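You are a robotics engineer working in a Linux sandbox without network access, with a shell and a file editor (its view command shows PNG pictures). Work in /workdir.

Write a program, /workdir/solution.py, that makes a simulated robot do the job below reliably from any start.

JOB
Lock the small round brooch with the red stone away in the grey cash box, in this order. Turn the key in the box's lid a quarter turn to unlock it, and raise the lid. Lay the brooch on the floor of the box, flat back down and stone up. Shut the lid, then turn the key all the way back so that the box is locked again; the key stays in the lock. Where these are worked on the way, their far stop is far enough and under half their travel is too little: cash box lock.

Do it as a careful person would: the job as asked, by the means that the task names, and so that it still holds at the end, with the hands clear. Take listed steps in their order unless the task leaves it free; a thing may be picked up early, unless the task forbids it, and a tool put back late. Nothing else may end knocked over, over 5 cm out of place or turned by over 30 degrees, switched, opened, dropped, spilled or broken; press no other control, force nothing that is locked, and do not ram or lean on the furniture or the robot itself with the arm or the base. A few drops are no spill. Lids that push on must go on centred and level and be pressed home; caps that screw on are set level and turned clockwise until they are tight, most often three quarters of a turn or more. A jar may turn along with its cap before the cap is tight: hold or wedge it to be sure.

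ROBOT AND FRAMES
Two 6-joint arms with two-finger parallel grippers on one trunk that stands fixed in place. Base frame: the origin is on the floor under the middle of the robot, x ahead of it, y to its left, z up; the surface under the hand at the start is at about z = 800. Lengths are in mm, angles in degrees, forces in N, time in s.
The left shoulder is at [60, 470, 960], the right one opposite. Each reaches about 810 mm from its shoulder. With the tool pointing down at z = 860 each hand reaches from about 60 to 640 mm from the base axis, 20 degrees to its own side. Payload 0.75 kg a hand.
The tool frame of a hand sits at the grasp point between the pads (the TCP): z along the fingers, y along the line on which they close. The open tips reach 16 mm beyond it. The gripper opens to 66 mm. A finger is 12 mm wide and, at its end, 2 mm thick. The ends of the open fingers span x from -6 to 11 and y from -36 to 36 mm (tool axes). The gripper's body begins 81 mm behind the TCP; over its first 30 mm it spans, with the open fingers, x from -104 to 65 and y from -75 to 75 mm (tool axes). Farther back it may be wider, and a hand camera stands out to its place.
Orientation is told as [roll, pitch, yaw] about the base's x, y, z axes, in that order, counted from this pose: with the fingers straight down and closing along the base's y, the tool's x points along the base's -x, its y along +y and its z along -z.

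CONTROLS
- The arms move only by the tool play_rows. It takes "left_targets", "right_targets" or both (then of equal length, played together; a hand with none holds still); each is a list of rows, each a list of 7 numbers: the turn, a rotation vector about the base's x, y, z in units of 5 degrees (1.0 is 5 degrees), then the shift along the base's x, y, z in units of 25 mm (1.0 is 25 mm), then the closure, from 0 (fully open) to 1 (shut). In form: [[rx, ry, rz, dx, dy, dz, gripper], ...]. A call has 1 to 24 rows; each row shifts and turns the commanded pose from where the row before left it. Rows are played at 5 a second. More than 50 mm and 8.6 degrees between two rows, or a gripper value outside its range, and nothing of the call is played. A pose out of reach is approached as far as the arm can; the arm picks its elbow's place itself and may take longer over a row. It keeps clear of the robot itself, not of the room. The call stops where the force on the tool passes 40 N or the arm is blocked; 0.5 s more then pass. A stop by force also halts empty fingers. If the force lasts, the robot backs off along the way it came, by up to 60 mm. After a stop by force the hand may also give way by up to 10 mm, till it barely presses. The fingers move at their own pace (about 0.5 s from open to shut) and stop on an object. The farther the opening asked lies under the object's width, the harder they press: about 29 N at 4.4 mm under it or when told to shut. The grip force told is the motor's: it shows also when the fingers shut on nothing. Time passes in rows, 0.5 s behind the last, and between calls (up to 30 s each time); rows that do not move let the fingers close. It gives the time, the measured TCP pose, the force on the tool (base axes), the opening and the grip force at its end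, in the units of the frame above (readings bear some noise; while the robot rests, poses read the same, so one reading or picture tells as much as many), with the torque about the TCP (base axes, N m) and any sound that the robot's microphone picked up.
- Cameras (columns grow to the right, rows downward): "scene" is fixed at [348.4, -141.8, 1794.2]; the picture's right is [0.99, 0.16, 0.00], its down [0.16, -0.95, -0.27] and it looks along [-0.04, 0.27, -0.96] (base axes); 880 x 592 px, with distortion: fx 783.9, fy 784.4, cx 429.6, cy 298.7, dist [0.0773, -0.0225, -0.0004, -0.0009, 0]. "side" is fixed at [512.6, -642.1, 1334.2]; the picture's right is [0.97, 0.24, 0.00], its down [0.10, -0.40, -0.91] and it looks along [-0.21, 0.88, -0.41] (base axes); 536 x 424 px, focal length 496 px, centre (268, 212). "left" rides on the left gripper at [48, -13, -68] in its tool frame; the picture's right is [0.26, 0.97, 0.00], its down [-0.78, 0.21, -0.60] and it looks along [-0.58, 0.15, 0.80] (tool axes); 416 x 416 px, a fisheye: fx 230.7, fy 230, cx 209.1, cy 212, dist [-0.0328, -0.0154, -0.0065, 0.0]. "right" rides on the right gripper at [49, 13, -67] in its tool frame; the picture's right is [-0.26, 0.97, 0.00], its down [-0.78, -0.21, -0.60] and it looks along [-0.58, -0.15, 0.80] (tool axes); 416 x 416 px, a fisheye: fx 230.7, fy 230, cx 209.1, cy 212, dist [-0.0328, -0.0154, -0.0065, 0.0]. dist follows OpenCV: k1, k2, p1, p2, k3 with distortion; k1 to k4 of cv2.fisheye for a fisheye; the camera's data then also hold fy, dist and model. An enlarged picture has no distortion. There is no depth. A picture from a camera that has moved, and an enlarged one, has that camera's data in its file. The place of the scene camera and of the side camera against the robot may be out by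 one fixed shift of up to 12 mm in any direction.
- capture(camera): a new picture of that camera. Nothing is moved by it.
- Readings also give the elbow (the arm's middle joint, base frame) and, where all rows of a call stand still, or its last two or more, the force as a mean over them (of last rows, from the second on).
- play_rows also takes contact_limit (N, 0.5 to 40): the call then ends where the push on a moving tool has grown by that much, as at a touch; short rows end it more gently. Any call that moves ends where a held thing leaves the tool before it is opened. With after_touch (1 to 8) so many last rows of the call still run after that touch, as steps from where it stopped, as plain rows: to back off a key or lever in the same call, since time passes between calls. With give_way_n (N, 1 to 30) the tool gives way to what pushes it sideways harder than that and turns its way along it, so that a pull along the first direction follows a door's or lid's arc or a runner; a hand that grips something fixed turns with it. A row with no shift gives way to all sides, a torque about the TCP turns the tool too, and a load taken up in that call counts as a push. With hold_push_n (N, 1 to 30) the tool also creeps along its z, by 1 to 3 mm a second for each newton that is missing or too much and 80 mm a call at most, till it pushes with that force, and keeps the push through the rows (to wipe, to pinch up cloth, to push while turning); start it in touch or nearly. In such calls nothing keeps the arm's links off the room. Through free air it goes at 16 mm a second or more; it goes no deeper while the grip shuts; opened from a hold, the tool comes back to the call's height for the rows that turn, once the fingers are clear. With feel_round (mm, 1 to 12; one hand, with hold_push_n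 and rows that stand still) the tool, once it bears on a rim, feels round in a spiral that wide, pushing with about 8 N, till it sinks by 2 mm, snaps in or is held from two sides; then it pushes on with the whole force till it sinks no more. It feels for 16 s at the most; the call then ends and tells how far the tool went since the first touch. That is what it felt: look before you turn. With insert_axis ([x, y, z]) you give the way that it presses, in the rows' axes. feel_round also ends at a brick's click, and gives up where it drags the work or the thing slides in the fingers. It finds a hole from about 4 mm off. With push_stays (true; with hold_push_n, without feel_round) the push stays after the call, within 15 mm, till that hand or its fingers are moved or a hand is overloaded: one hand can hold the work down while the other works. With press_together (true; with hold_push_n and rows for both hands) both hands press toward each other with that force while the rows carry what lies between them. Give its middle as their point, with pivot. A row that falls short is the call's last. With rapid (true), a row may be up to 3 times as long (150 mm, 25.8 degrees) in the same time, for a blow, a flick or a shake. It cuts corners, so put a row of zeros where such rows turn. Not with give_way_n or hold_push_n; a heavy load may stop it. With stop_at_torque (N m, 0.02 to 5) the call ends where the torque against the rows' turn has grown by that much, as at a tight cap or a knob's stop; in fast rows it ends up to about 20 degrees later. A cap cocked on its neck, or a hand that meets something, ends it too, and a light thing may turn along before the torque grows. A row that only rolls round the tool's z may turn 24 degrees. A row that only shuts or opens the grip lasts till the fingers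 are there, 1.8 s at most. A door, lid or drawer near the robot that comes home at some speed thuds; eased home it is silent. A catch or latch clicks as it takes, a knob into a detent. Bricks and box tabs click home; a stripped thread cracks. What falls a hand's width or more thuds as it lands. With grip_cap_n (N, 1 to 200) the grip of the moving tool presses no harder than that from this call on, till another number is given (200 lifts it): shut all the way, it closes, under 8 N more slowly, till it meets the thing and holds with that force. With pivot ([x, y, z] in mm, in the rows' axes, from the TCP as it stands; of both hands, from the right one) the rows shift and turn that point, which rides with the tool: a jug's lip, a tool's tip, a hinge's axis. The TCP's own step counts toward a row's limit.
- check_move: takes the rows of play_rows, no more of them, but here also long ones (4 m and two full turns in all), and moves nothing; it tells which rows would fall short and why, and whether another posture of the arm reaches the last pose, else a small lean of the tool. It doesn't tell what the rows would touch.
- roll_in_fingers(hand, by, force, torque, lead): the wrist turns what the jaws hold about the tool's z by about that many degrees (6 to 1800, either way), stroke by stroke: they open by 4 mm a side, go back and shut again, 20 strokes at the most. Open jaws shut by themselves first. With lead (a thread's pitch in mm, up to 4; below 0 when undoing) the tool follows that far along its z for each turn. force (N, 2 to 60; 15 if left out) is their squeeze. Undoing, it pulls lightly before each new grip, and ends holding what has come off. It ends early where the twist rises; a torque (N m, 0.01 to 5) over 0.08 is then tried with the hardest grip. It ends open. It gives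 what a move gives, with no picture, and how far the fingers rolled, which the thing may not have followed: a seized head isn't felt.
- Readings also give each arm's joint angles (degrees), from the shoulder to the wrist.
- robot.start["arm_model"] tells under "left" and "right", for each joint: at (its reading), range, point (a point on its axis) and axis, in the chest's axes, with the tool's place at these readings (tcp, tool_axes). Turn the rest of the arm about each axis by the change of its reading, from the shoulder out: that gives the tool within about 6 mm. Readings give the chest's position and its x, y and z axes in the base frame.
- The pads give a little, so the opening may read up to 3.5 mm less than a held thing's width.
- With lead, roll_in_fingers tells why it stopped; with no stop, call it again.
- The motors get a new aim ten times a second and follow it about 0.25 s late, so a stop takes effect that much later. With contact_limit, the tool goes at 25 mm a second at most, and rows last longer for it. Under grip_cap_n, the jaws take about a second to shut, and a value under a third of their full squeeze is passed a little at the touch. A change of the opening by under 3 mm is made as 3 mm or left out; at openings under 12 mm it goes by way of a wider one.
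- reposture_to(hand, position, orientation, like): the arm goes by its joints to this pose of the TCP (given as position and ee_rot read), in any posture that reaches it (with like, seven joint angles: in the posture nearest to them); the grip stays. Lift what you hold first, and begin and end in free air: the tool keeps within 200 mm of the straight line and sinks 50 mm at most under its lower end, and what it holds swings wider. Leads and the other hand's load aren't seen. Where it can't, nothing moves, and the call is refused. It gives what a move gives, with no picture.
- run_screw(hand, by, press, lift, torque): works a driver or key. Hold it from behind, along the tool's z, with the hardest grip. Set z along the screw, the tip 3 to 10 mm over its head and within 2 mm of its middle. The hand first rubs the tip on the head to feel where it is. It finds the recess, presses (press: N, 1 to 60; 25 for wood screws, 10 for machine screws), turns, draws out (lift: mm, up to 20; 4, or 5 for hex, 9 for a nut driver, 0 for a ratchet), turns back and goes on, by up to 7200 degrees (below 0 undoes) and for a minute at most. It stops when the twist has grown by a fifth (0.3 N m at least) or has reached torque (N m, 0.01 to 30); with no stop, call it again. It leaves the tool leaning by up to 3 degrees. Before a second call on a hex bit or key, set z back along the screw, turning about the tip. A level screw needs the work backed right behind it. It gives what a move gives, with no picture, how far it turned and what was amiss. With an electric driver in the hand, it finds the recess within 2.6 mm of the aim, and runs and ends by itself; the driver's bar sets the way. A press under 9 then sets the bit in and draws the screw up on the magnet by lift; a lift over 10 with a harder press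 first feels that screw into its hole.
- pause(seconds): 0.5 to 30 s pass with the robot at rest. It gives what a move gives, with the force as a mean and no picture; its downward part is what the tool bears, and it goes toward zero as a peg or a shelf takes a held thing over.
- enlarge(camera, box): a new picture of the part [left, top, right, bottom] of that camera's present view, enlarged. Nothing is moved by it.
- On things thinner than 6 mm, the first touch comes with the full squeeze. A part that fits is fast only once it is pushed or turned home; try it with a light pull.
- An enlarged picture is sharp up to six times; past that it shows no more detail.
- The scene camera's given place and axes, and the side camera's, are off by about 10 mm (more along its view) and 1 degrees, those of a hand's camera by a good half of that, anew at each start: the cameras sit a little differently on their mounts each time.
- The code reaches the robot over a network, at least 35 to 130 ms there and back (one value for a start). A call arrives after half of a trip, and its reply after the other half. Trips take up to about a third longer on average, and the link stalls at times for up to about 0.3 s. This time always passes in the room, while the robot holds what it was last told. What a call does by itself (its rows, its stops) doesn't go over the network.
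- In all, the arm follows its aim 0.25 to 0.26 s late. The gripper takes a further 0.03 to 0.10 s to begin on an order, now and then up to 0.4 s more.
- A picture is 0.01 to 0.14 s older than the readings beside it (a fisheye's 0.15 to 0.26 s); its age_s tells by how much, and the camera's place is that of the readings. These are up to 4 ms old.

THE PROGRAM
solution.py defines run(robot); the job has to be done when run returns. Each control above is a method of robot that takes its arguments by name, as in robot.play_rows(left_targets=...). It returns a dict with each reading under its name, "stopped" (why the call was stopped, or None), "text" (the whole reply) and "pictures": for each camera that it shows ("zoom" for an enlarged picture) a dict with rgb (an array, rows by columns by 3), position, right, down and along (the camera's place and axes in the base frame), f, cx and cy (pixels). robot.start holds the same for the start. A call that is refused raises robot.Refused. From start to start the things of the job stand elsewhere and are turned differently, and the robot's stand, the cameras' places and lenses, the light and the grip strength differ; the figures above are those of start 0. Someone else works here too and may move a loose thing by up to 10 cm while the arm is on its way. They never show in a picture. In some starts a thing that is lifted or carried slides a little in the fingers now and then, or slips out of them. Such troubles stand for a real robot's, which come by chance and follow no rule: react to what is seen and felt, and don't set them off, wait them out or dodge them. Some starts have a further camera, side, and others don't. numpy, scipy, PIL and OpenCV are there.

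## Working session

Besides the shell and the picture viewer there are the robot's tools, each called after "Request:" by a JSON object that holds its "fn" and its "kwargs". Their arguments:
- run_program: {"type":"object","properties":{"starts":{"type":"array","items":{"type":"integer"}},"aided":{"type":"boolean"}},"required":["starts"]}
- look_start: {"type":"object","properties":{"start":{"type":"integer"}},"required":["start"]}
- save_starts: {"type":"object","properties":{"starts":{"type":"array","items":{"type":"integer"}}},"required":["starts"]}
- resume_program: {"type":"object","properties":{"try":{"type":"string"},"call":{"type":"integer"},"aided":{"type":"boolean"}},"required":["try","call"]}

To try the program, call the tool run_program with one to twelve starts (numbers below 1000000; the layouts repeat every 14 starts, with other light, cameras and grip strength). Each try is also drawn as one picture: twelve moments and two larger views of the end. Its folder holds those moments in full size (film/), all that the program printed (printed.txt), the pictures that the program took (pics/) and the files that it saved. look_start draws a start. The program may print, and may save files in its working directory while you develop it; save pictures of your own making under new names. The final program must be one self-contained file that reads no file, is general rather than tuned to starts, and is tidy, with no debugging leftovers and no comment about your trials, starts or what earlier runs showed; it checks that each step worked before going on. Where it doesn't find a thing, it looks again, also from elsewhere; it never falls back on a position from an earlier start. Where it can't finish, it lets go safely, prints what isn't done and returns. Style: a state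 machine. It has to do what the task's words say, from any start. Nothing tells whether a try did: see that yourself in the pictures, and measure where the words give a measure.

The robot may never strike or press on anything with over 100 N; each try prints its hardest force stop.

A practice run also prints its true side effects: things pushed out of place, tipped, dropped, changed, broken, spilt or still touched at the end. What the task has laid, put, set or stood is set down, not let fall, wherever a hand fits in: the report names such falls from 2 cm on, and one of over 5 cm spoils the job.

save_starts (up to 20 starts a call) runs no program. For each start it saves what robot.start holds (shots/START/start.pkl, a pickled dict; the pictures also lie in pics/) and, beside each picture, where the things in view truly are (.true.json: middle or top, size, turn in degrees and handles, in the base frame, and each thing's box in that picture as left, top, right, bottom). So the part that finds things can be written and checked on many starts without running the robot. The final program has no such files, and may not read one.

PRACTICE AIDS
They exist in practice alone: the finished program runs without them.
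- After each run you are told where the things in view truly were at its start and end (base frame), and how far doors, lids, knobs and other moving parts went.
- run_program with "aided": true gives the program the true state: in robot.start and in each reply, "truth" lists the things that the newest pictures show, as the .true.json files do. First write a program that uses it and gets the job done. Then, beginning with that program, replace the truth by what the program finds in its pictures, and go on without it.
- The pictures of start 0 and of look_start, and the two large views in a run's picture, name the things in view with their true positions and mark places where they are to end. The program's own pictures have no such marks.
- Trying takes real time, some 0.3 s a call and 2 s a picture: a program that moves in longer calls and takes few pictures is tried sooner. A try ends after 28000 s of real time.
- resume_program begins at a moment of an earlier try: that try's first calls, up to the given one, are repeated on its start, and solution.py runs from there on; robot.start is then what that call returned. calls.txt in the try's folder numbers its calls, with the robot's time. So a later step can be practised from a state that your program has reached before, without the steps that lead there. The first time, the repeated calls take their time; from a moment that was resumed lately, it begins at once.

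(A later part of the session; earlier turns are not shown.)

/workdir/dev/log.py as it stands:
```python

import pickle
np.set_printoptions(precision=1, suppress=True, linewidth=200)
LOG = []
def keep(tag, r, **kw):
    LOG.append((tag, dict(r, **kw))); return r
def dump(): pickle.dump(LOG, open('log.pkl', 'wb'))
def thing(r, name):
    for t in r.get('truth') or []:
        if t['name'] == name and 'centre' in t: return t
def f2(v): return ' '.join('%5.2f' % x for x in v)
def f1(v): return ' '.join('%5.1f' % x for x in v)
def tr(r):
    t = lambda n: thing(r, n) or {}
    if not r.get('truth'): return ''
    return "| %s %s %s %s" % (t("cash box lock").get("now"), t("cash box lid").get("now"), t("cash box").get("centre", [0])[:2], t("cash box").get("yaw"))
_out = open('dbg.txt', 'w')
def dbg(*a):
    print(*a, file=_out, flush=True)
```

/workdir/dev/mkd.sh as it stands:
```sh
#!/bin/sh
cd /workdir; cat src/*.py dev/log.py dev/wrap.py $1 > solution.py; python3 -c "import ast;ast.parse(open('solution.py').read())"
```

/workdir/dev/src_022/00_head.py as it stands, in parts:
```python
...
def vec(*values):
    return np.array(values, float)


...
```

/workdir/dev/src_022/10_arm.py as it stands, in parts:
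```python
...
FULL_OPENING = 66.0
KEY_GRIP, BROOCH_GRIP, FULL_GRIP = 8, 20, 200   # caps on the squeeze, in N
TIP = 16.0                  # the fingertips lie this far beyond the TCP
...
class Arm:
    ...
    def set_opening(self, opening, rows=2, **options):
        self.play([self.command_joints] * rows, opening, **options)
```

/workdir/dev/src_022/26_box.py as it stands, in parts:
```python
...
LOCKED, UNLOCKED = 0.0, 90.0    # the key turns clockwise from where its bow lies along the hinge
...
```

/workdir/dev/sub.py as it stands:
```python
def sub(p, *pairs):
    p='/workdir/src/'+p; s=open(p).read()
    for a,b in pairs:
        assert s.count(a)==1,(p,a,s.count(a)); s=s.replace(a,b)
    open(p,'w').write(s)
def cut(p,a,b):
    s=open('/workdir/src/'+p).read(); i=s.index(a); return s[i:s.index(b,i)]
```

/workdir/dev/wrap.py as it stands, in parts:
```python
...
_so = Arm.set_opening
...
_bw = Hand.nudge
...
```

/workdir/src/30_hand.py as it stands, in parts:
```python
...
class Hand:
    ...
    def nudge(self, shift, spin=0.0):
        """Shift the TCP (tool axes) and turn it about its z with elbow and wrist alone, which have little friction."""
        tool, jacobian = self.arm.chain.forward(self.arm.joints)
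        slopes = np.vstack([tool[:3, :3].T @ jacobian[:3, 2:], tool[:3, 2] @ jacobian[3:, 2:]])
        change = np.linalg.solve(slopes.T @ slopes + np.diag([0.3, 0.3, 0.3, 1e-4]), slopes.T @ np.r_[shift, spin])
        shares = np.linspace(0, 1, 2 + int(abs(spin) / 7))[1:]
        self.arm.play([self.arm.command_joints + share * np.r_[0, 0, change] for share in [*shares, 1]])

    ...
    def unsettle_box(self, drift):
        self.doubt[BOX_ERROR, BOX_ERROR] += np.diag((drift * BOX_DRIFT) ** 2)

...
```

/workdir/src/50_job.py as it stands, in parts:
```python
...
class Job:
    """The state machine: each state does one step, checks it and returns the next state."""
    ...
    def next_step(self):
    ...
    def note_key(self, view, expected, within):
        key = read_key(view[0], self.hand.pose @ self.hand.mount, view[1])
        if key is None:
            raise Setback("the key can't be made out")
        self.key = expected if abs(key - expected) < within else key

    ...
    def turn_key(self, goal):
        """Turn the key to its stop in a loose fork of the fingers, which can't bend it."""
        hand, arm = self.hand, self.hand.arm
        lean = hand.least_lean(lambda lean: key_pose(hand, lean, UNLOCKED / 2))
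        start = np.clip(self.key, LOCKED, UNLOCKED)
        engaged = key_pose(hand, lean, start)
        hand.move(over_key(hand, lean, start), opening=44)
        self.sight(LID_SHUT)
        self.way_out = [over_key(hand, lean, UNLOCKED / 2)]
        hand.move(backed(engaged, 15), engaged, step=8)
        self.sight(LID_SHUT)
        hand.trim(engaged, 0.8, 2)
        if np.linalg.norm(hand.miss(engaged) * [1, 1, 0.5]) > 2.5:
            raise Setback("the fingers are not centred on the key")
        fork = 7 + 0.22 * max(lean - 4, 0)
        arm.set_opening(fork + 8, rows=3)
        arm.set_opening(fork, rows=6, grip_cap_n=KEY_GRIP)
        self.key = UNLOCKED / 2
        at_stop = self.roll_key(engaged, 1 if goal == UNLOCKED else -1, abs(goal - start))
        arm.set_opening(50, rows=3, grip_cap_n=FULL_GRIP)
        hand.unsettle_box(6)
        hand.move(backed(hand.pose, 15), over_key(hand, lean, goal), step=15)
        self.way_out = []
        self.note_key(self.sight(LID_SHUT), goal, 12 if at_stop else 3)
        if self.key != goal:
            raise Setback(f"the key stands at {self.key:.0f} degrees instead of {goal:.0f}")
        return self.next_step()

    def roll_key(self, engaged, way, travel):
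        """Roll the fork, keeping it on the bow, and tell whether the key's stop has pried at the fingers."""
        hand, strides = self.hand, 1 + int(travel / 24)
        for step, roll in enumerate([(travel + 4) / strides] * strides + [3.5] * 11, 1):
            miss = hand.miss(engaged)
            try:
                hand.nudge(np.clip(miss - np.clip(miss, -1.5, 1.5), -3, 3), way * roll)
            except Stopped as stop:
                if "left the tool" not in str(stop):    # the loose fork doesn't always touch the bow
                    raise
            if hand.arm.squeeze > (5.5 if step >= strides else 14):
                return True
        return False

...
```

```bash
cd /workdir; cat > dev/rolls.py <<'EOF'
import sys,glob,re
for run in sys.argv[1:]:
  for d in sorted(glob.glob(f'/workdir/runs/{run}_*'),key=lambda d:int(d.split('start')[1])):
    cur=None; n=0
    for l in open(d+'/dbg.txt'):
        w=l.split()
        if w[0]=='==':
            if cur and n<2: print(d[-2:],' '.join(cur)); n+=1
            cur=[w[1][0]] if w[1] in('lock','unlock') else None
        elif cur and w[0]=='roll':
            k=float(w[w.index('|')+1]) if '|' in w else float('nan'); k=90-k if cur[0]=='u' else abs(k)
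            cur.append('%s%s/%.0f'%('' if k<.05 else '(%.1f)'%k if k<10 else '',w[w.index('open')+1],float(w[w.index('sq')+1])))
        elif cur and w[0]=='!!': cur.append('!!')
        elif cur and w[0]=='opening' and float(w[1])<13: cur.append('L%s f%s:'%(w[w.index('lean')+1],w[1]))
        elif cur and w[0]=='read_key': cur.append('='+w[1])
EOF
python3 dev/rolls.py 022 024 026
```

```text
28 u L3 f7.0: 7.2/2 7.3/2 7.3/2 7.3/1 (7.8)7.3/2 (4.0)7.5/2 (1.1)7.3/2 7.8/3 8.5/5 9.4/7 =89.7
28 l L3 f7.0: 7.9/0 7.6/0 8.2/1 8.1/1 (8.9)8.1/1 7.2/0 7.3/1 7.6/4 8.4/7 =-0.5
29 u L1 f7.0: 8.4/1 8.0/0 7.6/0 6.4/0 6.4/0 6.4/0 7.2/2 7.6/3 8.4/6 =88.5
29 l L2 f7.0: 8.0/0 7.6/0 7.6/0 6.4/0 6.4/0 6.4/1 6.8/2 7.6/4 8.4/6 =-5.3
30 u L9 f8.1: 8.8/2 8.6/2 8.4/1 8.4/0 8.8/2 (5.4)8.6/2 (2.7)8.6/2 (0.4)8.6/1 9.2/3 10.0/4 10.6/9 =88.9
30 l L9 f8.1: 8.8/2 8.8/1 8.8/2 (7.5)8.6/1 (5.8)8.4/1 (4.8)8.6/2 (1.8)8.6/2 9.0/2 9.8/4 10.0/7 =0.2
31 u L7 f7.4: 7.3/0 7.8/1 7.8/1 7.8/2 (7.9)7.9/2 (4.3)7.9/2 (0.9)7.8/2 8.4/3 9.1/6 10.0/9 =89.9
31 l L6 f7.4: 8.1/0 7.4/0 7.9/1 7.9/2 (9.0)7.9/1 (5.2)7.9/2 (1.5)7.9/2 8.2/6 =-5.0
32 u L0 f7.0: 7.8/0 7.8/0 7.5/0 6.8/0 6.8/0 7.1/1 7.1/1 7.8/3 8.5/4 9.2/6 =82.0
32 l L0 f7.0: 7.1/0 7.5/0 7.1/0 6.1/0 6.1/0 6.5/1 7.1/2 7.5/4 8.5/6 =-4.1
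33 u L2 f7.0: 7.2/0 7.0/0 7.5/2 7.2/1 (7.4)7.2/2 (4.6)7.5/2 (0.7)7.2/2 7.8/3 8.5/5 9.5/7 =90.6
33 l L3 f7.0: 8.5/0 7.2/0 8.0/0 6.0/1 6.0/0 6.5/2 7.0/3 7.5/5 8.5/8 =-4.3
34 u L0 f7.0: 7.3/2 7.3/2 7.3/2 7.3/2 (8.3)7.3/2 (5.2)7.3/2 (1.8)7.3/1 7.8/3 8.1/15 =91.8
34 l L0 f7.0: 7.3/2 7.8/0 8.1/0 8.3/1 8.6/2 7.5/0 7.8/1 7.3/15 =0.3
37 u L1 f7.0: 8.2/2 7.2/0 7.0/0 7.5/1 (9.3)7.6/2 (5.9)7.6/2 (2.5)7.6/2 7.6/2 8.5/5 9.3/7 =80.3
37 l L0 f7.0: 7.3/0 6.9/0 7.3/2 7.6/2 (8.6)7.5/2 (4.9)7.5/2 (1.1)7.3/2 7.8/3 8.5/5 9.4/8 =-5.4
38 u L15 f9.4: 7.8/2 9.9/1 9.9/2 9.9/1 9.9/2 (7.5)9.9/2 (4.3)9.9/2 (0.2)9.6/2 10.4/3 10.9/5 11.7/8 =90.9
38 l L16 f9.6: 9.9/0 9.6/0 10.1/2 9.9/1 (8.7)9.9/2 (4.8)9.9/1 (3.9)9.9/1 (1.2)9.9/1 10.1/2 10.9/5 11.4/7 =-0.5
39 u L9 f8.3: 9.5/0 8.1/1 8.4/2 8.4/2 (9.5)8.4/1 (4.6)8.1/1 (3.0)8.4/2 8.4/2 9.2/4 9.8/7 =90.2
39 l L11 f8.5: 13.4/0 8.1/0 8.7/2 8.7/2 8.7/2 (6.5)8.7/2 (2.8)8.7/2 9.0/2 9.5/5 10.4/8 =-3.1
40 u L10 f8.3: 7.6/0 7.9/2 7.6/1 (9.1)7.9/2 (5.2)7.9/1 (2.1)7.9/2 7.9/2 8.6/3 9.4/5 10.1/7 =89.8
40 l L10 f8.3: 12.6/1 8.3/0 8.6/2 8.6/2 (8.2)8.6/2 (4.6)8.6/1 (2.1)8.6/1 9.0/2 9.4/5 10.4/8 =2.6
41 u L7 f7.9: 8.0/0 8.2/1 8.2/0 8.6/0 8.6/1 8.6/1 8.6/0 8.8/2 9.0/5 9.4/7 =89.5
41 l L10 f8.3: 8.2/0 8.6/1 8.4/2 8.6/2 (7.9)8.4/2 (4.8)8.4/1 (1.8)8.4/2 8.8/3 9.4/4 10.3/7 =0.4
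42 u L3 f7.0: 8.1/0 8.4/1 8.4/1 4.2/12 =90.0
42 l L0 f7.0: 7.5/1 7.2/2 7.2/1 (7.7)7.2/1 (7.7)7.2/1 (5.3)7.2/2 (2.1)7.5/2 7.5/2 7.5/25 =0.3
43 u L1 f7.0: 7.6/0 7.2/0 6.8/0 6.0/0 6.0/0 6.4/1 6.8/2 7.6/4 8.0/6 =89.1
43 l L0 f7.0: 7.2/0 6.8/0 7.2/2 7.2/1 (8.3)7.2/1 (4.7)7.2/2 (1.1)7.2/1 8.0/4 8.4/7 =-4.9
44 u L9 f8.1: 8.0/0 8.6/0 9.0/1 7.4/0 7.7/0 7.7/0 8.0/2 8.3/3 9.0/5 9.6/6 =89.1
44 l L2 f7.0: 8.0/0 7.7/0 8.0/2 (9.4)8.0/0 (8.7)8.0/1 7.0/0 7.4/1 6.7/23 =-0.7
46 u L1 f7.0: 8.0/0 7.5/0 7.0/0 7.5/0 7.5/0 7.5/0 7.8/1 8.0/2 7.8/16 =86.6
46 l L1 f7.0: 7.8/0 6.5/0 7.2/1 7.2/2 (7.7)7.2/2 (3.7)7.2/2 (0.4)7.0/2 7.8/3 8.5/5 9.0/8 =-2.4
47 u L2 f7.0: 7.4/0 7.6/0 7.1/0 7.8/0 7.8/0 8.1/0 8.3/2 8.4/2 !! =90.2
47 l L1 f7.0: 7.7/0 7.3/0 7.7/0 7.1/0 7.1/0 7.1/0 7.3/0 7.8/3 !! 8.3/8 =-1.6
48 u L1 f7.0: 7.3/0 7.0/0 6.8/0 7.3/1 (9.0)7.3/1 (4.5)7.3/1 (2.1)7.3/2 7.6/3 7.3/23 =90.7
48 l L1 f7.0: 5.9/0 6.5/1 6.5/2 (8.7)6.5/2 (5.8)6.5/1 (2.3)6.5/2 7.0/3 7.6/5 8.1/7 =-0.4
49 u L1 f7.0: 6.0/0 6.5/2 6.8/2 (9.4)6.8/2 (5.7)6.8/2 (2.4)6.8/2 7.0/3 7.5/5 8.2/8 =89.9
49 l L0 f7.0: 7.2/0 7.0/0 7.5/0 8.0/0 8.0/0 8.0/0 8.2/1 8.2/1 7.5/22 =-5.3
50 u L0 f7.0: 8.6/1 7.6/0 7.8/0 6.3/0 6.5/1 6.3/0 6.9/2 7.6/3 8.4/4 9.0/9 =90.3
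50 l L1 f7.0: 6.5/0 7.3/2 7.3/2 7.3/2 (8.7)7.3/2 (5.2)7.3/2 (1.7)7.3/2 7.8/2 8.4/6 =1.1
51 u L0 f7.0: 7.2/1 7.0/2 7.2/2 7.2/2 (7.9)7.2/2 (4.4)7.2/2 (1.4)7.2/2 7.8/3 8.5/4 9.5/9 =90.3
51 l L0 f7.0: 7.5/0 7.5/0 7.8/0 7.0/0 7.0/0 7.2/1 7.5/1 8.0/2 8.0/15 =-3.9
52 u L16 f9.6: 9.8/0 9.4/0 9.8/1 9.8/1 (9.7)9.8/1 (6.3)9.8/1 (4.8)9.8/1 (2.3)9.8/2 9.8/1 10.1/2 10.9/4 10.9/8 =89.6
52 l L13 f9.0: 8.6/0 9.4/2 9.0/2 9.0/1 (6.0)9.0/1 (3.1)9.0/1 (1.7)9.0/1 9.0/2 9.8/4 10.5/5 10.9/7 =0.8
54 u L10 f8.3: 7.6/0 8.2/1 8.2/2 (9.3)8.1/2 (6.7)8.2/2 (3.5)8.2/1 (0.3)8.2/2 8.6/3 9.2/4 9.9/6 =89.9
54 l L6 f7.7: 7.3/1 7.6/2 7.5/2 (9.7)7.4/2 (6.0)7.4/2 (3.2)7.5/2 7.5/1 11.0/2 !! =-0.4
55 u L7 f7.7: 8.1/2 7.8/1 8.1/1 (9.7)7.8/1 7.8/1 7.8/1 7.8/1 8.1/3 8.9/4 9.6/6 =89.4
55 l L7 f7.7: 7.4/0 7.8/1 7.8/2 7.8/2 (7.1)7.8/1 (2.8)7.8/1 7.8/1 8.5/3 9.2/6 =0.1
42 u L3 f7.0: 7.8/0 6.0/0 6.6/2 (7.2)6.6/2 (3.9)6.6/2 (0.3)6.6/2 7.2/3 7.5/5 8.4/7 =89.8
42 l L3 f7.0: 7.8/0 6.9/0 7.5/2 7.5/2 (8.2)7.5/1 6.6/1 6.9/3 7.5/4 8.1/7 =-0.5
43 u L1 f7.0: 7.6/0 7.2/0 7.2/0 7.6/0 7.6/0 8.0/0 8.0/0 11.2/2 8.4/7 =89.3
43 l L2 f7.0: 7.6/0 7.2/0 6.8/0 8.0/0 8.0/0 8.0/1 8.4/2 8.4/2 8.0/22 =-4.4
44 u L8 f8.1: 7.7/0 8.0/1 8.0/1 8.0/2 (7.7)8.0/2 (7.1)8.3/2 (1.2)8.0/1 8.3/2 9.0/4 9.3/6 =89.7
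44 l L9 f8.1: 9.0/0 8.6/0 8.3/0 7.4/0 7.4/0 7.4/0 8.0/2 8.6/3 9.0/6 !! 7.7/1 8.3/3 9.0/5 9.6/7 =None
46 u L0 f7.0: 8.5/1 6.5/0 7.0/2 7.0/2 (7.2)7.0/1 (4.1)7.0/2 (0.2)7.0/2 7.5/3 8.2/5 9.0/8 =87.1
46 l L1 f7.0: 6.5/0 7.0/2 7.2/2 7.2/2 (7.7)7.2/2 (4.2)7.2/2 (0.8)7.2/2 7.8/4 8.2/5 9.2/8 =-4.8
47 u L2 f7.0: 7.8/0 7.6/0 7.1/0 6.2/0 6.2/0 6.4/1 7.1/4 7.6/5 8.3/8 =90.0
47 l L2 f7.0: 7.6/2 6.7/1 7.1/2 7.1/2 (6.8)7.1/1 (4.1)7.3/2 (0.5)7.1/2 7.7/3 8.4/6 =-3.7
48 u L0 f7.0: 7.3/0 7.0/0 7.3/0 7.0/0 7.0/0 7.0/0 7.3/1 7.8/3 8.1/5 8.9/8 =89.3
48 l L0 f7.0: 7.3/0 7.0/0 7.3/2 7.3/1 (7.7)7.3/1 (4.2)7.3/1 (0.7)7.3/2 7.8/5 8.4/7 =-0.5
49 u L1 f7.0: 7.2/0 7.8/0 7.0/0 7.8/0 7.8/0 8.0/0 8.0/0 6.5/33 =89.4
49 l L0 f7.0: 7.2/0 7.0/0 7.5/2 7.5/2 (8.5)7.5/2 (5.3)7.5/2 (1.3)7.5/2 8.2/2 7.2/33 =-6.2
52 u L16 f9.6: 8.6/1 9.0/0 9.0/1 9.4/1 (5.6)9.0/1 (5.2)9.4/2 (2.5)9.4/1 9.4/2 9.8/3 10.5/6 11.3/8 =89.7
52 l L16 f9.6: 9.0/0 9.4/1 9.4/1 (9.3)9.4/1 (6.2)9.4/1 (4.8)9.4/1 (1.9)9.4/1 9.8/2 10.1/4 10.9/6 =2.2
```

```bash
cd /workdir; cat > dev/x3.py <<'EOF'
def keyst(r):
    k, c = thing(r, 'cash box key'), thing(r, 'cash box lock')
    return 'key %s yaw %s' % (np.round(vec(*k['centre']) - c['centre']), k.get('yaw')) if k and c else ''
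def _exp(self):
    hand, arm = self.hand, self.hand.arm; _last['state'] = 'exp'
    dbg('range', arm.chain.range.tolist())
    for cap in (200, 8):
        for o in (7, 9, 11, 12.5):
            arm.set_opening(20, rows=3, grip_cap_n=cap); out = []
            for i in range(10):
                _so(arm, o, rows=1); out.append('%.1f/%.0f' % (arm.opening, arm.squeeze))
            dbg('cap', cap, o, *out)
    return None
Job.unlock = _exp
EOF
dev/mkd.sh dev/x3.py
```

```text
(no output)
```

Request:
{"fn": "run_program", "kwargs": {"starts": [44], "aided": true}}

```text
start 44: the program ran to its end; ended at 86 s after 93 calls; force stops 0; side effects: none; picture: runs/027_start44/film.png
truly, at the start (base frame, mm): cash box lock middle [495.0, 72.0, 877.0], turned to -0.0 degrees (shut 0.0, open 90.0); cash box lid middle [548.0, 72.0, 878.0], turned to -0.0 degrees (shut 0.0, open 100.0); brooch middle [388.0, 10.0, 806.0], turned -134.0 degrees; cash box key middle [495.0, 72.0, 901.0], turned 90.0 degrees; moisture meter switch middle [450.0, 345.0, 833.0], slid to 0.0 (shut 0.0, open 22.0); stuffed envelope middle [450.0, -198.0, 812.0], turned -90.0 degrees; moisture meter middle [469.0, 304.0, 812.0], turned -70.0 degrees; stuffed envelope middle [450.0, -198.0, 804.0], turned -90.0 degrees; cash box middle [550.0, 72.0, 830.0], turned -90.0 degrees
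truly, at the end (base frame, mm): cash box lock middle [495.0, 72.0, 877.0], turned to -0.0 degrees (shut 0.0, open 90.0); cash box lid middle [548.0, 72.0, 878.0], turned to -0.0 degrees (shut 0.0, open 100.0); brooch middle [388.0, 10.0, 806.0], turned -134.0 degrees; cash box key middle [495.0, 72.0, 901.0], turned 90.0 degrees; cash box middle [550.0, 72.0, 830.0], turned -90.0 degrees; moisture meter middle [469.0, 304.0, 812.0], turned -70.0 degrees; moisture meter switch middle [450.0, 345.0, 833.0], slid to 0.0 (shut 0.0, open 22.0); stuffed envelope middle [450.0, -198.0, 812.0], turned -90.0 degrees; stuffed envelope middle [450.0, -198.0, 804.0], turned -90.0 degrees; stored box middle [730.0, 452.0, 950.0], turned 90.0 degrees
truly, parts that move: cash box lock turns from 0 (shut) to 90 (open) degrees: -0 at the start, -0 to -0 on the way, -0 at the end; cash box lid turns from 0 (shut) to 100 (open) degrees: -0 at the start, -0 to -0 on the way, -0 at the end; moisture meter switch slides from 0 (shut) to 22 (open) mm: 0 at the start, 0 to 0 on the way, 0 at the end
```

```bash
cd /workdir; grep "^cap\|^range" runs/027_start44/dbg.txt
```

```text
range [[-175.0, 175.0], [-104.0, 70.0], [2.0, 178.0], [-175.0, 175.0], [-105.0, 126.0], [-175.0, 175.0]]
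cap 200 7 6.1/0 6.1/0 6.1/0 6.1/0 6.1/0 6.1/0 6.1/0 6.1/0 6.1/0 6.1/0
cap 200 9 8.0/0 8.0/0 8.0/0 8.0/0 8.0/0 8.0/0 8.0/0 8.0/0 8.0/0 8.0/0
cap 200 11 10.9/0 10.9/0 10.9/0 10.9/0 10.9/0 10.9/0 10.9/0 10.9/0 10.9/0 10.9/0
cap 200 12.5 12.2/0 12.2/0 12.2/0 12.2/0 12.2/0 12.2/0 12.2/0 12.2/0 12.2/0 12.2/0
cap 8 7 6.1/0 6.1/0 6.1/0 6.1/0 6.1/0 6.1/0 6.1/0 6.1/0 6.1/0 6.1/0
cap 8 9 11.2/0 10.6/0 11.5/1 13.4/0 10.6/0 13.4/0 9.3/0 9.3/0 9.3/0 9.3/0
cap 8 11 11.2/0 11.2/0 11.2/0 11.2/0 11.2/0 11.2/0 11.2/0 11.2/0 11.2/0 11.2/0
cap 8 12.5 14.7/0 11.8/0 11.8/0 11.8/0 11.8/0 11.8/0 11.8/0 11.8/0 11.8/0 11.8/0
```

```bash
cd /workdir; for d in runs/024_*; do echo ${d: -2} $(grep "opening 50.0\|opening [7-9]\." $d/dbg.txt | sed 's/.* q / /' | awk '{printf "%s ", $6}'); done
python3 - <<'EOF'
import glob,re
v=[]
for d in glob.glob('/workdir/runs/02[246]_*'):
    for l in open(d+'/dbg.txt'):
        w=l.split()
        if w[0]=='==': st=w[1]
        if w[0]=='roll':
            k=float(w[w.index('|')+1]); k=90-k if st=='unlock' else k
            if k>0.1: v.append(float(w[w.index('sq')+1]))
print(len(v),sorted(v)[-15:])
EOF
cat > dev/x3.py <<'EOF'
def keyst(r):
    k, c = thing(r, 'cash box key'), thing(r, 'cash box lock')
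    return '%s y%s' % (np.round(vec(*k['centre']) - c['centre']).astype(int), k.get('yaw')) if k and c else ''
KEY_GRIP = 200
def roll_key(self, engaged, way, travel):
    hand = self.hand; arm = hand.arm; out = []; last = ''
    for step, roll in enumerate([25] * 4 + [2.5] * 14, 1):
        miss = hand.miss(engaged)
        try: _bw(hand, np.clip(miss - np.clip(miss, -1.5, 1.5), -3, 3), way * roll)
        except Stopped: out.append('!!')
        k = keyst(arm.reply)
        out.append('(%.1f)%.1f/%.1f%s' % (thing(arm.reply, 'cash box lock')['now'], arm.opening, arm.squeeze, k if k != last else '')); last = k
        if arm.squeeze > 14: break
    dbg('ROLL', *out); return True
Job.roll_key = roll_key
def _skip(self):
    self.laid = True; return self.next_step()
Job.raise_lid = _skip
Job.MOST_SETBACKS = 0
EOF
dev/mkd.sh dev/x3.py
```

```text
42 137 43 51 162
43 -53 57 41 -69
44 130 16 43 150
46 -50 62 46 -69
47 -46 62 50 -62
48 135 23 49 160
49 -49 63 47 -65
50 -51 63 43 -69
51 -47 67 47 -64
52 136 15 48 167
54 135 20 48 159
55 134 19 45 156
390 [2.1, 2.2, 2.2, 2.2, 2.3, 2.3, 2.3, 2.3, 2.3, 2.4, 2.4, 2.4, 2.4, 2.5, 2.5]
```

Request:
{"fn": "run_program", "kwargs": {"starts": [44,49], "aided": true}}

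```text
start 44: the program ran to its end; ended at 86 s after 67 calls; force stops 0; side effects: cash key was pushed out of place; picture: runs/028_start44/film.png
truly, at the start (base frame, mm): cash box lock middle [495.0, 72.0, 877.0], turned to -0.0 degrees (shut 0.0, open 90.0); cash box lid middle [548.0, 72.0, 878.0], turned to -0.0 degrees (shut 0.0, open 100.0); brooch middle [388.0, 10.0, 806.0], turned -134.0 degrees; cash box key middle [495.0, 72.0, 901.0], turned 90.0 degrees; moisture meter switch middle [450.0, 345.0, 833.0], slid to 0.0 (shut 0.0, open 22.0); stuffed envelope middle [450.0, -198.0, 812.0], turned -90.0 degrees; moisture meter middle [469.0, 304.0, 812.0], turned -70.0 degrees; stuffed envelope middle [450.0, -198.0, 804.0], turned -90.0 degrees; cash box middle [550.0, 72.0, 830.0], turned -90.0 degrees
truly, at the end (base frame, mm): cash box lock middle [495.0, 72.0, 877.0], turned to -0.0 degrees (shut 0.0, open 90.0); cash box lid middle [548.0, 72.0, 878.0], turned to -0.0 degrees (shut 0.0, open 100.0); brooch middle [388.0, 10.0, 806.0], turned -134.0 degrees; moisture meter switch middle [450.0, 345.0, 833.0], slid to 0.0 (shut 0.0, open 22.0); moisture meter middle [469.0, 304.0, 812.0], turned -70.0 degrees; stuffed envelope middle [450.0, -198.0, 812.0], turned -90.0 degrees; stuffed envelope middle [450.0, -198.0, 804.0], turned -90.0 degrees; cash box key middle [495.0, 73.0, 902.0], turned 123.0 degrees; stored box middle [730.0, 452.0, 950.0], turned 90.0 degrees; stored box middle [730.0, 452.0, 850.0], turned -90.0 degrees
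truly, parts that move: cash box lock turns from 0 (shut) to 90 (open) degrees: -0 at the start, -0 to 90 on the way, -0 at the end; cash box lid turns from 0 (shut) to 100 (open) degrees: -0 at the start, -0 to 0.5 on the way, -0 at the end; moisture meter switch slides from 0 (shut) to 22 (open) mm: 0 at the start, 0 to 0 on the way, 0 at the end
lock: the key can't be made out
Not done: lock the box

start 49: the program ran to its end; ended at 77 s after 58 calls; force stops 0; side effects: none; picture: runs/028_start49/film.png
truly, at the start (base frame, mm): cash box lock middle [445.0, -150.0, 877.0], turned to -0.0 degrees (shut 0.0, open 90.0); cash box lid middle [498.0, -150.0, 878.0], turned to -0.0 degrees (shut 0.0, open 100.0); brooch middle [329.0, -102.0, 806.0], turned 168.0 degrees; cash box key middle [445.0, -150.0, 901.0], turned 90.0 degrees; stuffed envelope middle [400.0, -420.0, 812.0], turned -90.0 degrees; stuffed envelope middle [400.0, -420.0, 804.0], turned -90.0 degrees; cash box middle [500.0, -150.0, 830.0], turned -90.0 degrees; stored box middle [680.0, 230.0, 950.0], turned 90.0 degrees
truly, at the end (base frame, mm): cash box lock middle [445.0, -150.0, 877.0], turned to -0.0 degrees (shut 0.0, open 90.0); cash box lid middle [498.0, -150.0, 878.0], turned to -0.0 degrees (shut 0.0, open 100.0); brooch middle [329.0, -102.0, 806.0], turned 168.0 degrees; stuffed envelope middle [400.0, -420.0, 812.0], turned -90.0 degrees; stuffed envelope middle [400.0, -420.0, 804.0], turned -90.0 degrees; cash box key middle [445.0, -150.0, 901.0], turned 90.0 degrees; moisture meter switch middle [400.0, 123.0, 833.0], slid to 0.0 (shut 0.0, open 22.0); cash box middle [500.0, -150.0, 830.0], turned -90.0 degrees; stored box middle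 [680.0, 230.0, 950.0], turned 90.0 degrees; moisture meter middle [419.0, 82.0, 812.0], turned -70.0 degrees; stored box middle [680.0, 230.0, 850.0], turned -90.0 degrees; duster middle [697.0, -448.0, 801.0], its own corners [[792.0, -535.0, 801.0], [785.0, -358.0, 801.0], [608.0, -363.0, 801.0], [614.0, -540.0, 801.0]], 100% lying open
truly, parts that move: cash box lock turns from 0 (shut) to 90 (open) degrees: -0 at the start, -0 to 90 on the way, -0 at the end; cash box lid turns from 0 (shut) to 100 (open) degrees: -0 at the start, -0 to -0 on the way, -0 at the end; moisture meter switch slides from 0 (shut) to 22 (open) mm: 0 at the start, 0 to 0 on the way, 0 at the end
The brooch is locked away in the cash box.
```

```bash
cd /workdir; grep -h "^ROLL\|read_key\|opening" runs/028_start*/dbg.txt
```

```text
  read_key -0.3
  opening 16.1 -> 16.0 sq 0.1 tips -54.2  -3.8 102.1 lean 9 q 43 47 45 -0 80 130
  opening 8.1 -> 8.0 sq 0.1 tips -54.3  -3.7 101.8 lean 8 q 43 47 45 -0 80 130
ROLL (8.2)8.6/1.9[ 0  0 24] y82.0 (42.3)8.3/1.5[ 0  0 24] y48.0 (66.1)8.3/1.2[ 0  0 24] y24.0 (84.7)8.3/1.0[ 0  0 24] y5.0 (84.7)8.3/1.3 (85.6)8.6/2.3[ 0  0 24] y4.0 (90.0)8.6/3.2[ 0  0 24] y0.0 (90.0)8.6/3.5 (90.0)9.0/4.5 (90.0)9.6/5.7 (90.0)9.6/11.2 (90.0)9.9/12.3 (90.0)10.2/13.0[ 0  0 23] y0.0 (90.0)10.6/16.4[ 0  0 24] y-1.0
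  opening 50.0 -> 49.6 sq 0.0 tips -58.7   1.3 100.6 lean 8 q 43 46 46 -1 79 6
  read_key 90.3
  opening 16.1 -> 16.6 sq 0.1 tips -57.6  -1.0  99.2 lean 9 q 43 47 46 -1 79 40
  opening 8.1 -> 9.0 sq 0.1 tips -57.2  -0.5  99.1 lean 9 q 43 47 45 -1 79 40
ROLL (64.8)8.0/0.1[ 0  0 24] y25.0 (54.3)8.6/1.4[ 0  0 24] y35.0 (29.6)8.3/1.2[ 0  0 24] y60.0 (6.0)8.6/1.3[ 0  0 24] y84.0 (3.9)8.3/1.0[ 0  0 24] y86.0 (1.8)8.3/1.4[ 0  0 24] y88.0 (-0.0)8.6/1.8[ 0  0 24] y90.0 (-0.0)7.7/0.1[ 0  0 25] y110.0 (-0.0)7.7/0.1 (-0.0)7.7/0.1[ 0  0 25] y111.0 (-0.0)7.7/0.1 (-0.0)7.7/0.0[ 0  0 25] y114.0 (-0.0)7.7/0.0 (-0.0)7.7/0.1[ 0  1 25] y117.0 (-0.0)7.7/0.0[ 0  1 25] y119.0 (-0.0)7.7/0.0[ 0  1 25] y122.0 (-0.0)7.7/0.1[ 0  1 25] y123.0 (-0.0)7.7/0.1
  opening 50.0 -> 49.6 sq 0.0 tips -51.6  -3.4 101.1 lean 9 q 43 47 45 -1 79 172
  read_key None
  read_key -1.3
  opening 15.0 -> 15.0 sq 0.0 tips -55.5  -3.6  99.8 lean 0 q 41 32 71 -3 76 -48
  opening 7.0 -> 6.0 sq 0.1 tips -55.4  -3.8  99.8 lean 0 q 41 32 71 -3 76 -48
ROLL (12.3)6.5/1.8[ 0  0 24] y78.0 (36.7)6.5/2.2[ 0  0 24] y53.0 (61.6)6.5/2.0[ 0  0 24] y28.0 (87.6)6.5/1.5[ 0  0 24] y2.0 (89.7)6.5/1.9[ 0  0 24] y0.0 (90.0)7.0/3.5 (90.0)7.5/4.5 (90.0)8.0/5.9 (90.0)8.5/7.7 (90.0)9.0/12.8 (90.0)9.5/14.6[ 0  0 24] y-1.0
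  opening 50.0 -> 49.5 sq 0.1 tips -58.8   1.3  98.9 lean 1 q 41 32 72 -3 76 69
  read_key 90.3
  opening 15.0 -> 15.5 sq 0.0 tips -59.3  -0.5  99.3 lean 1 q 40 32 72 -1 76 40
  opening 7.0 -> 7.0 sq 0.1 tips -59.1  -0.4  99.5 lean 1 q 40 32 72 -1 76 40
ROLL (81.0)7.5/1.9[ 0  0 24] y9.0 (56.5)7.5/2.3[ 0  0 24] y34.0 (31.4)7.5/1.5[ 0  0 24] y59.0 (6.6)7.5/2.5[ 0  0 24] y84.0 (4.2)7.5/2.3[ 0  0 24] y86.0 (1.6)7.5/2.1[ 0  0 24] y88.0 (-0.0)8.0/2.7[ 0  0 24] y90.0 !! (-0.0)10.5/0.1 (-0.0)7.2/20.2
  opening 50.0 -> 50.2 sq 0.0 tips -54.8  -5.4  99.9 lean 1 q 40 32 72 -1 76 -70
  read_key -3.6
  read_key -1.8
```

```bash
cd /workdir; grep " lock" runs/028_start44/trace.txt | sed -n 4,22p; grep " lock" runs/028_start49/trace.txt | tail -9; grep '!!' runs/028_start49/dbg.txt
```

```text
 50.7 lock n2 lead  -0.0  -1.7   0.1   0.1   0.0 q3 46 tips -54.3  -0.6  94.8 F 12 -12 2
 51.6 lock n2 lead   0.0  -1.7  -0.5  -0.0   0.1 q3 46 tips -56.1   0.8  96.2 F -10 8 -5
 52.6 lock n2 lead   0.0  -1.7   0.2   0.0  -0.4 q3 45 tips -53.8  -1.3 103.7 F -14 13 -5
 53.7 lock n2 lead   0.0  -1.6   0.0  -0.1  -0.1 q3 46 tips -54.0  -1.0  99.7 F 13 -11 4
 55.0 lock n3 lead   0.0  -1.6   0.1  -0.1  -0.2 q3 46 tips -54.1  -1.0  99.6 F 1 -2 0
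 56.8 lock n6 lead   0.0  -1.7   0.2   0.1  -0.3 q3 45 tips -53.7  -0.5  99.5 F -5 6 -3
 58.9 lock n5 lead   0.0  -1.7   0.0   0.0  -0.2 q3 46 tips -53.6  -0.4  98.8 F -6 7 -4
 60.4 lock n5 lead   0.1  -1.7   0.3   0.1  -0.5 q3 45 tips -53.2   0.4  99.4 F 9 -8 4
 62.0 lock n5 lead  -0.0  -1.7  -0.2   0.1  -0.3 q3 46 tips -54.5  -0.1  97.8 F 8 -7 3
 63.5 lock n5 lead  -0.0  -1.7  -0.1   0.0  -0.3 q3 46 tips -54.7  -0.3  98.0 F -7 7 1
 64.5 lock n2 lead  -0.0  -1.6  -0.3  -0.1   0.0 q3 46 tips -54.5  -0.6  97.2 F 15 -14 5
 65.5 lock n2 lead  -0.0  -1.6  -0.6  -0.1   0.3 q3 46 tips -54.6  -0.6  97.2 F 4 -5 1
 66.4 lock n2 lead  -0.1  -1.7  -0.6   0.0   0.4 q3 46 tips -54.6  -0.7  97.2 F -0 -1 -2
 67.9 lock n2 lead  -0.1  -1.6  -0.0  -0.1  -0.3 q3 45 tips -55.1  -0.9 101.7 F 5 -4 2
 68.9 lock n2 lead  -0.1  -1.6  -0.1   0.2  -0.1 q3 45 tips -54.1  -0.5 101.0 F 13 -11 4
 69.8 lock n2 lead  -0.1  -1.5  -0.2   0.0  -0.0 q3 46 tips -54.4  -0.7 101.0 F 6 -7 2
 70.8 lock n2 lead  -0.1  -1.6  -0.1  -0.1  -0.1 q3 45 tips -54.4  -1.1 100.8 F 7 -7 2
 71.7 lock n2 lead  -0.1  -1.6   0.2   0.1  -0.2 q3 45 tips -53.8  -1.0 101.9 F 11 -10 3
 72.7 lock n2 lead  -0.1  -1.6   0.2  -0.0  -0.2 q3 45 tips -53.8  -1.5 101.4 F 2 -4 1
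 56.9 lock n5 lead   0.0  -1.3  -0.4  -0.1  -0.2 q3 72 tips -56.5  -0.5  99.7 F -1 -0 0
 58.5 lock n5 lead   0.1  -1.3  -0.4  -0.1  -0.1 q3 72 tips -56.2  -1.1  99.8 F -6 -6 0
 59.5 lock n2 lead   0.1  -1.3  -0.4  -0.0  -0.1 q3 72 tips -56.1  -1.1  99.9 F -6 -4 0
 60.5 lock n2 lead   0.1  -1.3  -0.4  -0.0  -0.1 q3 72 tips -56.0  -1.1 100.0 F -5 -5 0
 62.0 lock n2 lead   0.1  -1.3  -0.3   0.0  -0.3 q3 72 tips -55.9  -1.2 100.1 F -6 -6 1
 63.0 lock n2 lead   0.0   0.0   0.0   0.0   0.0 q3 72 tips -55.4  -1.1 100.0 F 8 7 3
 64.6 lock n2 lead   0.1   0.0  -0.1  -0.2   0.0 q3 72 tips -55.7  -1.3 100.1 F 9 8 5
 66.0 lock n3 lead   0.1   0.0  -0.1  -0.1  -0.2 q3 72 tips -56.0  -2.1 100.0 F 1 0 1
 67.7 lock n6 lead  -0.1  -1.3   0.2   0.3   0.0 q3 72 tips -55.0   1.6 144.4 F 17 14 2
  !! 63.0 ['stopped in row 2 (right hand): the held thing left the tool; the commanded ', 'None'] F   7.7   7.4   3.4
ROLL (81.0)7.5/1.9[ 0  0 24] y9.0 (56.5)7.5/2.3[ 0  0 24] y34.0 (31.4)7.5/1.5[ 0  0 24] y59.0 (6.6)7.5/2.5[ 0  0 24] y84.0 (4.2)7.5/2.3[ 0  0 24] y86.0 (1.6)7.5/2.1[ 0  0 24] y88.0 (-0.0)8.0/2.7[ 0  0 24] y90.0 !! (-0.0)10.5/0.1 (-0.0)7.2/20.2
```

```bash
cd /workdir; cat > dev/x3.py <<'EOF'
def keyst(r):
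    k, c = thing(r, 'cash box key'), thing(r, 'cash box lock'); b = thing(r, 'cash box') or dict(yaw=-90)
    return '[z%d y%d]' % (k['centre'][2] - c['centre'][2], 5 * round((k['yaw'] + c['now'] - 180 - b['yaw']) / 5)) if k and c else ''
KEY_GRIP = 200
def roll_key(self, engaged, way, travel):
    hand = self.hand; arm = hand.arm; out = ['%.1f' % arm.opening]; last = '[z24 y0]'; slack = vec(1.5, 1.5, 5)
    for step, roll in enumerate([25] * 4 + [2.5] * 12, 1):
        miss = hand.miss(engaged)
        arm.closure = 1 - (arm.opening + 0.4) / FULL_OPENING
        try: _bw(hand, np.clip(miss - np.clip(miss, -slack, slack), -3, 3), way * roll)
        except Stopped: out.append('!!')
        k = keyst(arm.reply); a = thing(arm.reply, 'cash box lock')['now']; a = 90 - a if way > 0 else a
        out.append('%s%.1f/%.1f%s' % ('(%.0f)' % a if a > .05 else '', arm.opening, arm.squeeze, k if k != last else '')); last = k
        if arm.squeeze > 7: break
    dbg('ROLL', *out); return True
Job.roll_key = roll_key
_c = [0]
def _next(self):
    _c[0] += 1
    if not self.hand.arm.command_known: return self.survey
    return None if _c[0] > 6 else self.lock if self.key == UNLOCKED else self.unlock
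Job.next_step = _next
Job.MOST_SETBACKS = 0
EOF
dev/mkd.sh dev/x3.py
```

```text
(no output)
```

Request:
{"fn": "run_program", "kwargs": {"starts": [44,49], "aided": true}}

```text
start 44: the program ran to its end; ended at 76 s after 57 calls; force stops 0; side effects: none; picture: runs/029_start44/film.png
truly, at the start (base frame, mm): cash box lock middle [495.0, 72.0, 877.0], turned to -0.0 degrees (shut 0.0, open 90.0); cash box lid middle [548.0, 72.0, 878.0], turned to -0.0 degrees (shut 0.0, open 100.0); brooch middle [388.0, 10.0, 806.0], turned -134.0 degrees; cash box key middle [495.0, 72.0, 901.0], turned 90.0 degrees; moisture meter switch middle [450.0, 345.0, 833.0], slid to 0.0 (shut 0.0, open 22.0); stuffed envelope middle [450.0, -198.0, 812.0], turned -90.0 degrees; moisture meter middle [469.0, 304.0, 812.0], turned -70.0 degrees; stuffed envelope middle [450.0, -198.0, 804.0], turned -90.0 degrees; cash box middle [550.0, 72.0, 830.0], turned -90.0 degrees
truly, at the end (base frame, mm): cash box lock middle [495.0, 73.0, 877.0], turned to -0.0 degrees (shut 0.0, open 90.0); cash box lid middle [548.0, 73.0, 878.0], turned to -0.0 degrees (shut 0.0, open 100.0); brooch middle [388.0, 10.0, 806.0], turned -134.0 degrees; moisture meter switch middle [450.0, 345.0, 833.0], slid to 0.0 (shut 0.0, open 22.0); moisture meter middle [469.0, 304.0, 812.0], turned -70.0 degrees; stuffed envelope middle [450.0, -198.0, 812.0], turned -90.0 degrees; stuffed envelope middle [450.0, -198.0, 804.0], turned -90.0 degrees; cash box key middle [496.0, 73.0, 900.0], turned 102.0 degrees; stored box middle [730.0, 452.0, 950.0], turned 90.0 degrees; stored box middle [730.0, 452.0, 850.0], turned -90.0 degrees
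truly, parts that move: cash box lock turns from 0 (shut) to 90 (open) degrees: -0 at the start, -0 to 90 on the way, -0 at the end; cash box lid turns from 0 (shut) to 100 (open) degrees: -0 at the start, -0 to 0.2 on the way, -0 at the end; moisture meter switch slides from 0 (shut) to 22 (open) mm: 0 at the start, 0 to 0 on the way, 0 at the end
lock: the key can't be made out
Not done: unlock the box, raise the lid, lay the brooch in, shut the lid, lock the box

start 49: the program ran to its end; ended at 182 s after 143 calls; force stops 0; side effects: none; picture: runs/029_start49/film.png
truly, at the start (base frame, mm): cash box lock middle [445.0, -150.0, 877.0], turned to -0.0 degrees (shut 0.0, open 90.0); cash box lid middle [498.0, -150.0, 878.0], turned to -0.0 degrees (shut 0.0, open 100.0); brooch middle [329.0, -102.0, 806.0], turned 168.0 degrees; cash box key middle [445.0, -150.0, 901.0], turned 90.0 degrees; stuffed envelope middle [400.0, -420.0, 812.0], turned -90.0 degrees; stuffed envelope middle [400.0, -420.0, 804.0], turned -90.0 degrees; cash box middle [500.0, -150.0, 830.0], turned -90.0 degrees; stored box middle [680.0, 230.0, 950.0], turned 90.0 degrees
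truly, at the end (base frame, mm): cash box lock middle [449.0, -148.0, 877.0], turned to -0.0 degrees (shut 0.0, open 90.0); cash box lid middle [502.0, -148.0, 878.0], turned to -0.0 degrees (shut 0.0, open 100.0); brooch middle [329.0, -102.0, 806.0], turned 168.0 degrees; cash box key middle [449.0, -148.0, 901.0], turned 90.0 degrees; cash box middle [504.0, -148.0, 830.0], turned -90.0 degrees; moisture meter middle [419.0, 82.0, 812.0], turned -70.0 degrees; moisture meter switch middle [400.0, 123.0, 833.0], slid to 0.0 (shut 0.0, open 22.0); stuffed envelope middle [400.0, -420.0, 812.0], turned -90.0 degrees; stuffed envelope middle [400.0, -420.0, 804.0], turned -90.0 degrees; stored box middle [680.0, 230.0, 950.0], turned 90.0 degrees; duster middle [697.0, -448.0, 801.0], its own corners [[792.0, -535.0, 801.0], [785.0, -358.0, 801.0], [608.0, -363.0, 801.0], [614.0, -540.0, 801.0]], 100% lying open; stored box middle [680.0, 230.0, 850.0], turned -90.0 degrees
truly, parts that move: cash box lock turns from 0 (shut) to 90 (open) degrees: -0 at the start, -0 to 90 on the way, -0 at the end; cash box lid turns from 0 (shut) to 100 (open) degrees: -0 at the start, -0 to 0.1 on the way, -0 at the end; moisture meter switch slides from 0 (shut) to 22 (open) mm: 0 at the start, 0 to 0 on the way, 0 at the end
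```

```bash
cd /workdir; grep -h "^ROLL" runs/029_start*/dbg.txt
```

```text
ROLL 8.0 (64)8.3/0.0 (56)8.6/1.4 (30)8.6/0.9 (10)9.0/1.7 (7)9.0/2.4 (5)9.0/2.2 (3)9.0/2.2 (0)9.0/2.0 9.3/3.1 9.3/4.0 9.9/5.5 9.6/27.9
ROLL 7.0 (79)7.7/1.9 (52)7.7/1.8 (27)7.7/1.7 (3)7.7/0.9 (0)7.7/1.6 8.0/2.3 8.3/3.7 7.0/0.0[z23 y10] 7.4/0.8 7.4/1.4 8.0/2.4 8.3/4.2 9.0/5.7 8.6/31.2[z23 y15]
ROLL 6.0 (78)6.5/1.4 (53)6.5/2.0 (28)6.5/2.1 (3)6.8/2.2 (1)6.5/2.0 7.0/3.2 7.5/5.0 7.5/18.0
ROLL 6.8 (81)7.2/1.6 (56)7.2/1.7 (31)7.2/2.1 (6)7.2/1.7 (3)7.2/1.8 (0)7.2/1.6 7.5/2.8 8.0/4.3 8.5/6.1 8.2/33.2
ROLL 6.5 (80)7.0/1.5 (55)7.0/1.6 (30)7.0/2.1 (5)7.0/1.9 (2)7.0/1.8 (0)7.0/2.5 7.5/2.9 8.0/5.2 9.0/3.7 9.5/4.3 9.0/28.9
ROLL 6.2 (80)7.0/1.8 (55)7.0/2.1 (30)7.0/1.6 (5)7.0/2.4 (2)7.0/2.8 (0)7.0/1.6 7.2/3.0 7.8/5.2 9.0/4.7 9.2/5.6 10.2/4.7 11.5/4.0 12.0/5.2 12.5/8.1
ROLL 7.0 (81)7.5/1.3 (57)7.8/1.5 (32)7.8/1.8 (7)7.8/1.8 (4)7.8/2.1 (3)7.8/2.7 (1)7.8/1.6 8.0/3.0 8.5/4.7 9.0/5.7 10.0/11.2[z23 y0]
ROLL 6.0 (78)6.5/1.4 (54)6.5/1.8 (29)6.5/2.3 (4)6.8/2.5 (2)6.8/2.1 6.8/3.0 7.2/4.0 7.8/5.6 8.0/18.1
```

```bash
cd /workdir; python3 - <<'EOF'
exec(open('dev/sub.py').read())
sub('10_arm.py',("KEY_GRIP, BROOCH_GRIP, FULL_GRIP = 8, 20, 200   # caps on the squeeze, in N","BROOCH_GRIP, FULL_GRIP = 20, 200    # caps on the squeeze, in N"))
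sub('50_job.py',
("""        arm.set_opening(fork, rows=6, grip_cap_n=KEY_GRIP)
""","""        arm.set_opening(fork, rows=6)
        arm.set_opening(arm.opening + 0.9)      # asked for less than its gap, the gripper would bite on the key
"""),
("""        arm.set_opening(50, rows=3, grip_cap_n=FULL_GRIP)
        hand.unsettle_box(6)""","""        arm.set_opening(50, rows=3)
        hand.unsettle_box(6)"""),
("self.key = expected if abs(key - expected) < within else key","self.key = expected if abs(key - expected) < within else np.clip(key, LOCKED, UNLOCKED)"),
("        start = np.clip(self.key, LOCKED, UNLOCKED)\n","        start = self.key\n"),
(cut('50_job.py',"        hand, strides =","            except Stopped"),
"""        hand, strides, slack = self.hand, 1 + int(travel / 24), vec(1.5, 1.5, 5)
        for step, roll in enumerate([(travel + 8) / strides] * strides + [2.5] * 12, 1):
            miss = hand.miss(engaged)
            try:
                hand.nudge(np.clip(miss - np.clip(miss, -slack, slack), -3, 3), way * roll)
"""),
("(5.5 if step >= strides else 14)","(3.4 if step >= strides else 10)"))
EOF
cat > dev/x3.py <<'EOF'
def keyst(r):
    k, c = thing(r, 'cash box key'), thing(r, 'cash box lock'); b = thing(r, 'cash box') or dict(yaw=-90)
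    return '[z%d y%d]' % (k['centre'][2] - c['centre'][2], 5 * round((k['yaw'] + c['now'] - 180 - b['yaw']) / 5)) if k and c else ''
_c = [0]
def _next(self):
    _c[0] += 1; dbg('KEY', keyst(self.hand.arm.reply))
    if not self.hand.arm.command_known: return self.survey
    return None if _c[0] > 8 else self.lock if self.key == UNLOCKED else self.unlock
Job.next_step = _next
Job.MOST_SETBACKS = 1
EOF
sed -i 's/ and n<2:/:/; s/%s%s\/%.0f/%s%s\/%.1f/; s/^        elif cur and w\[0\]==.read_key.*/&\n        elif cur and w[0]=="KEY" and w[1:]!=["[z24","y0]"]: cur+=w[1:]/; s/for l in open(d+.\/dbg.txt.):/for l in [*open(d+"\/dbg.txt"),"== end"]:/' dev/rolls.py
dev/mkd.sh dev/x3.py
```

```text
(no output)
```

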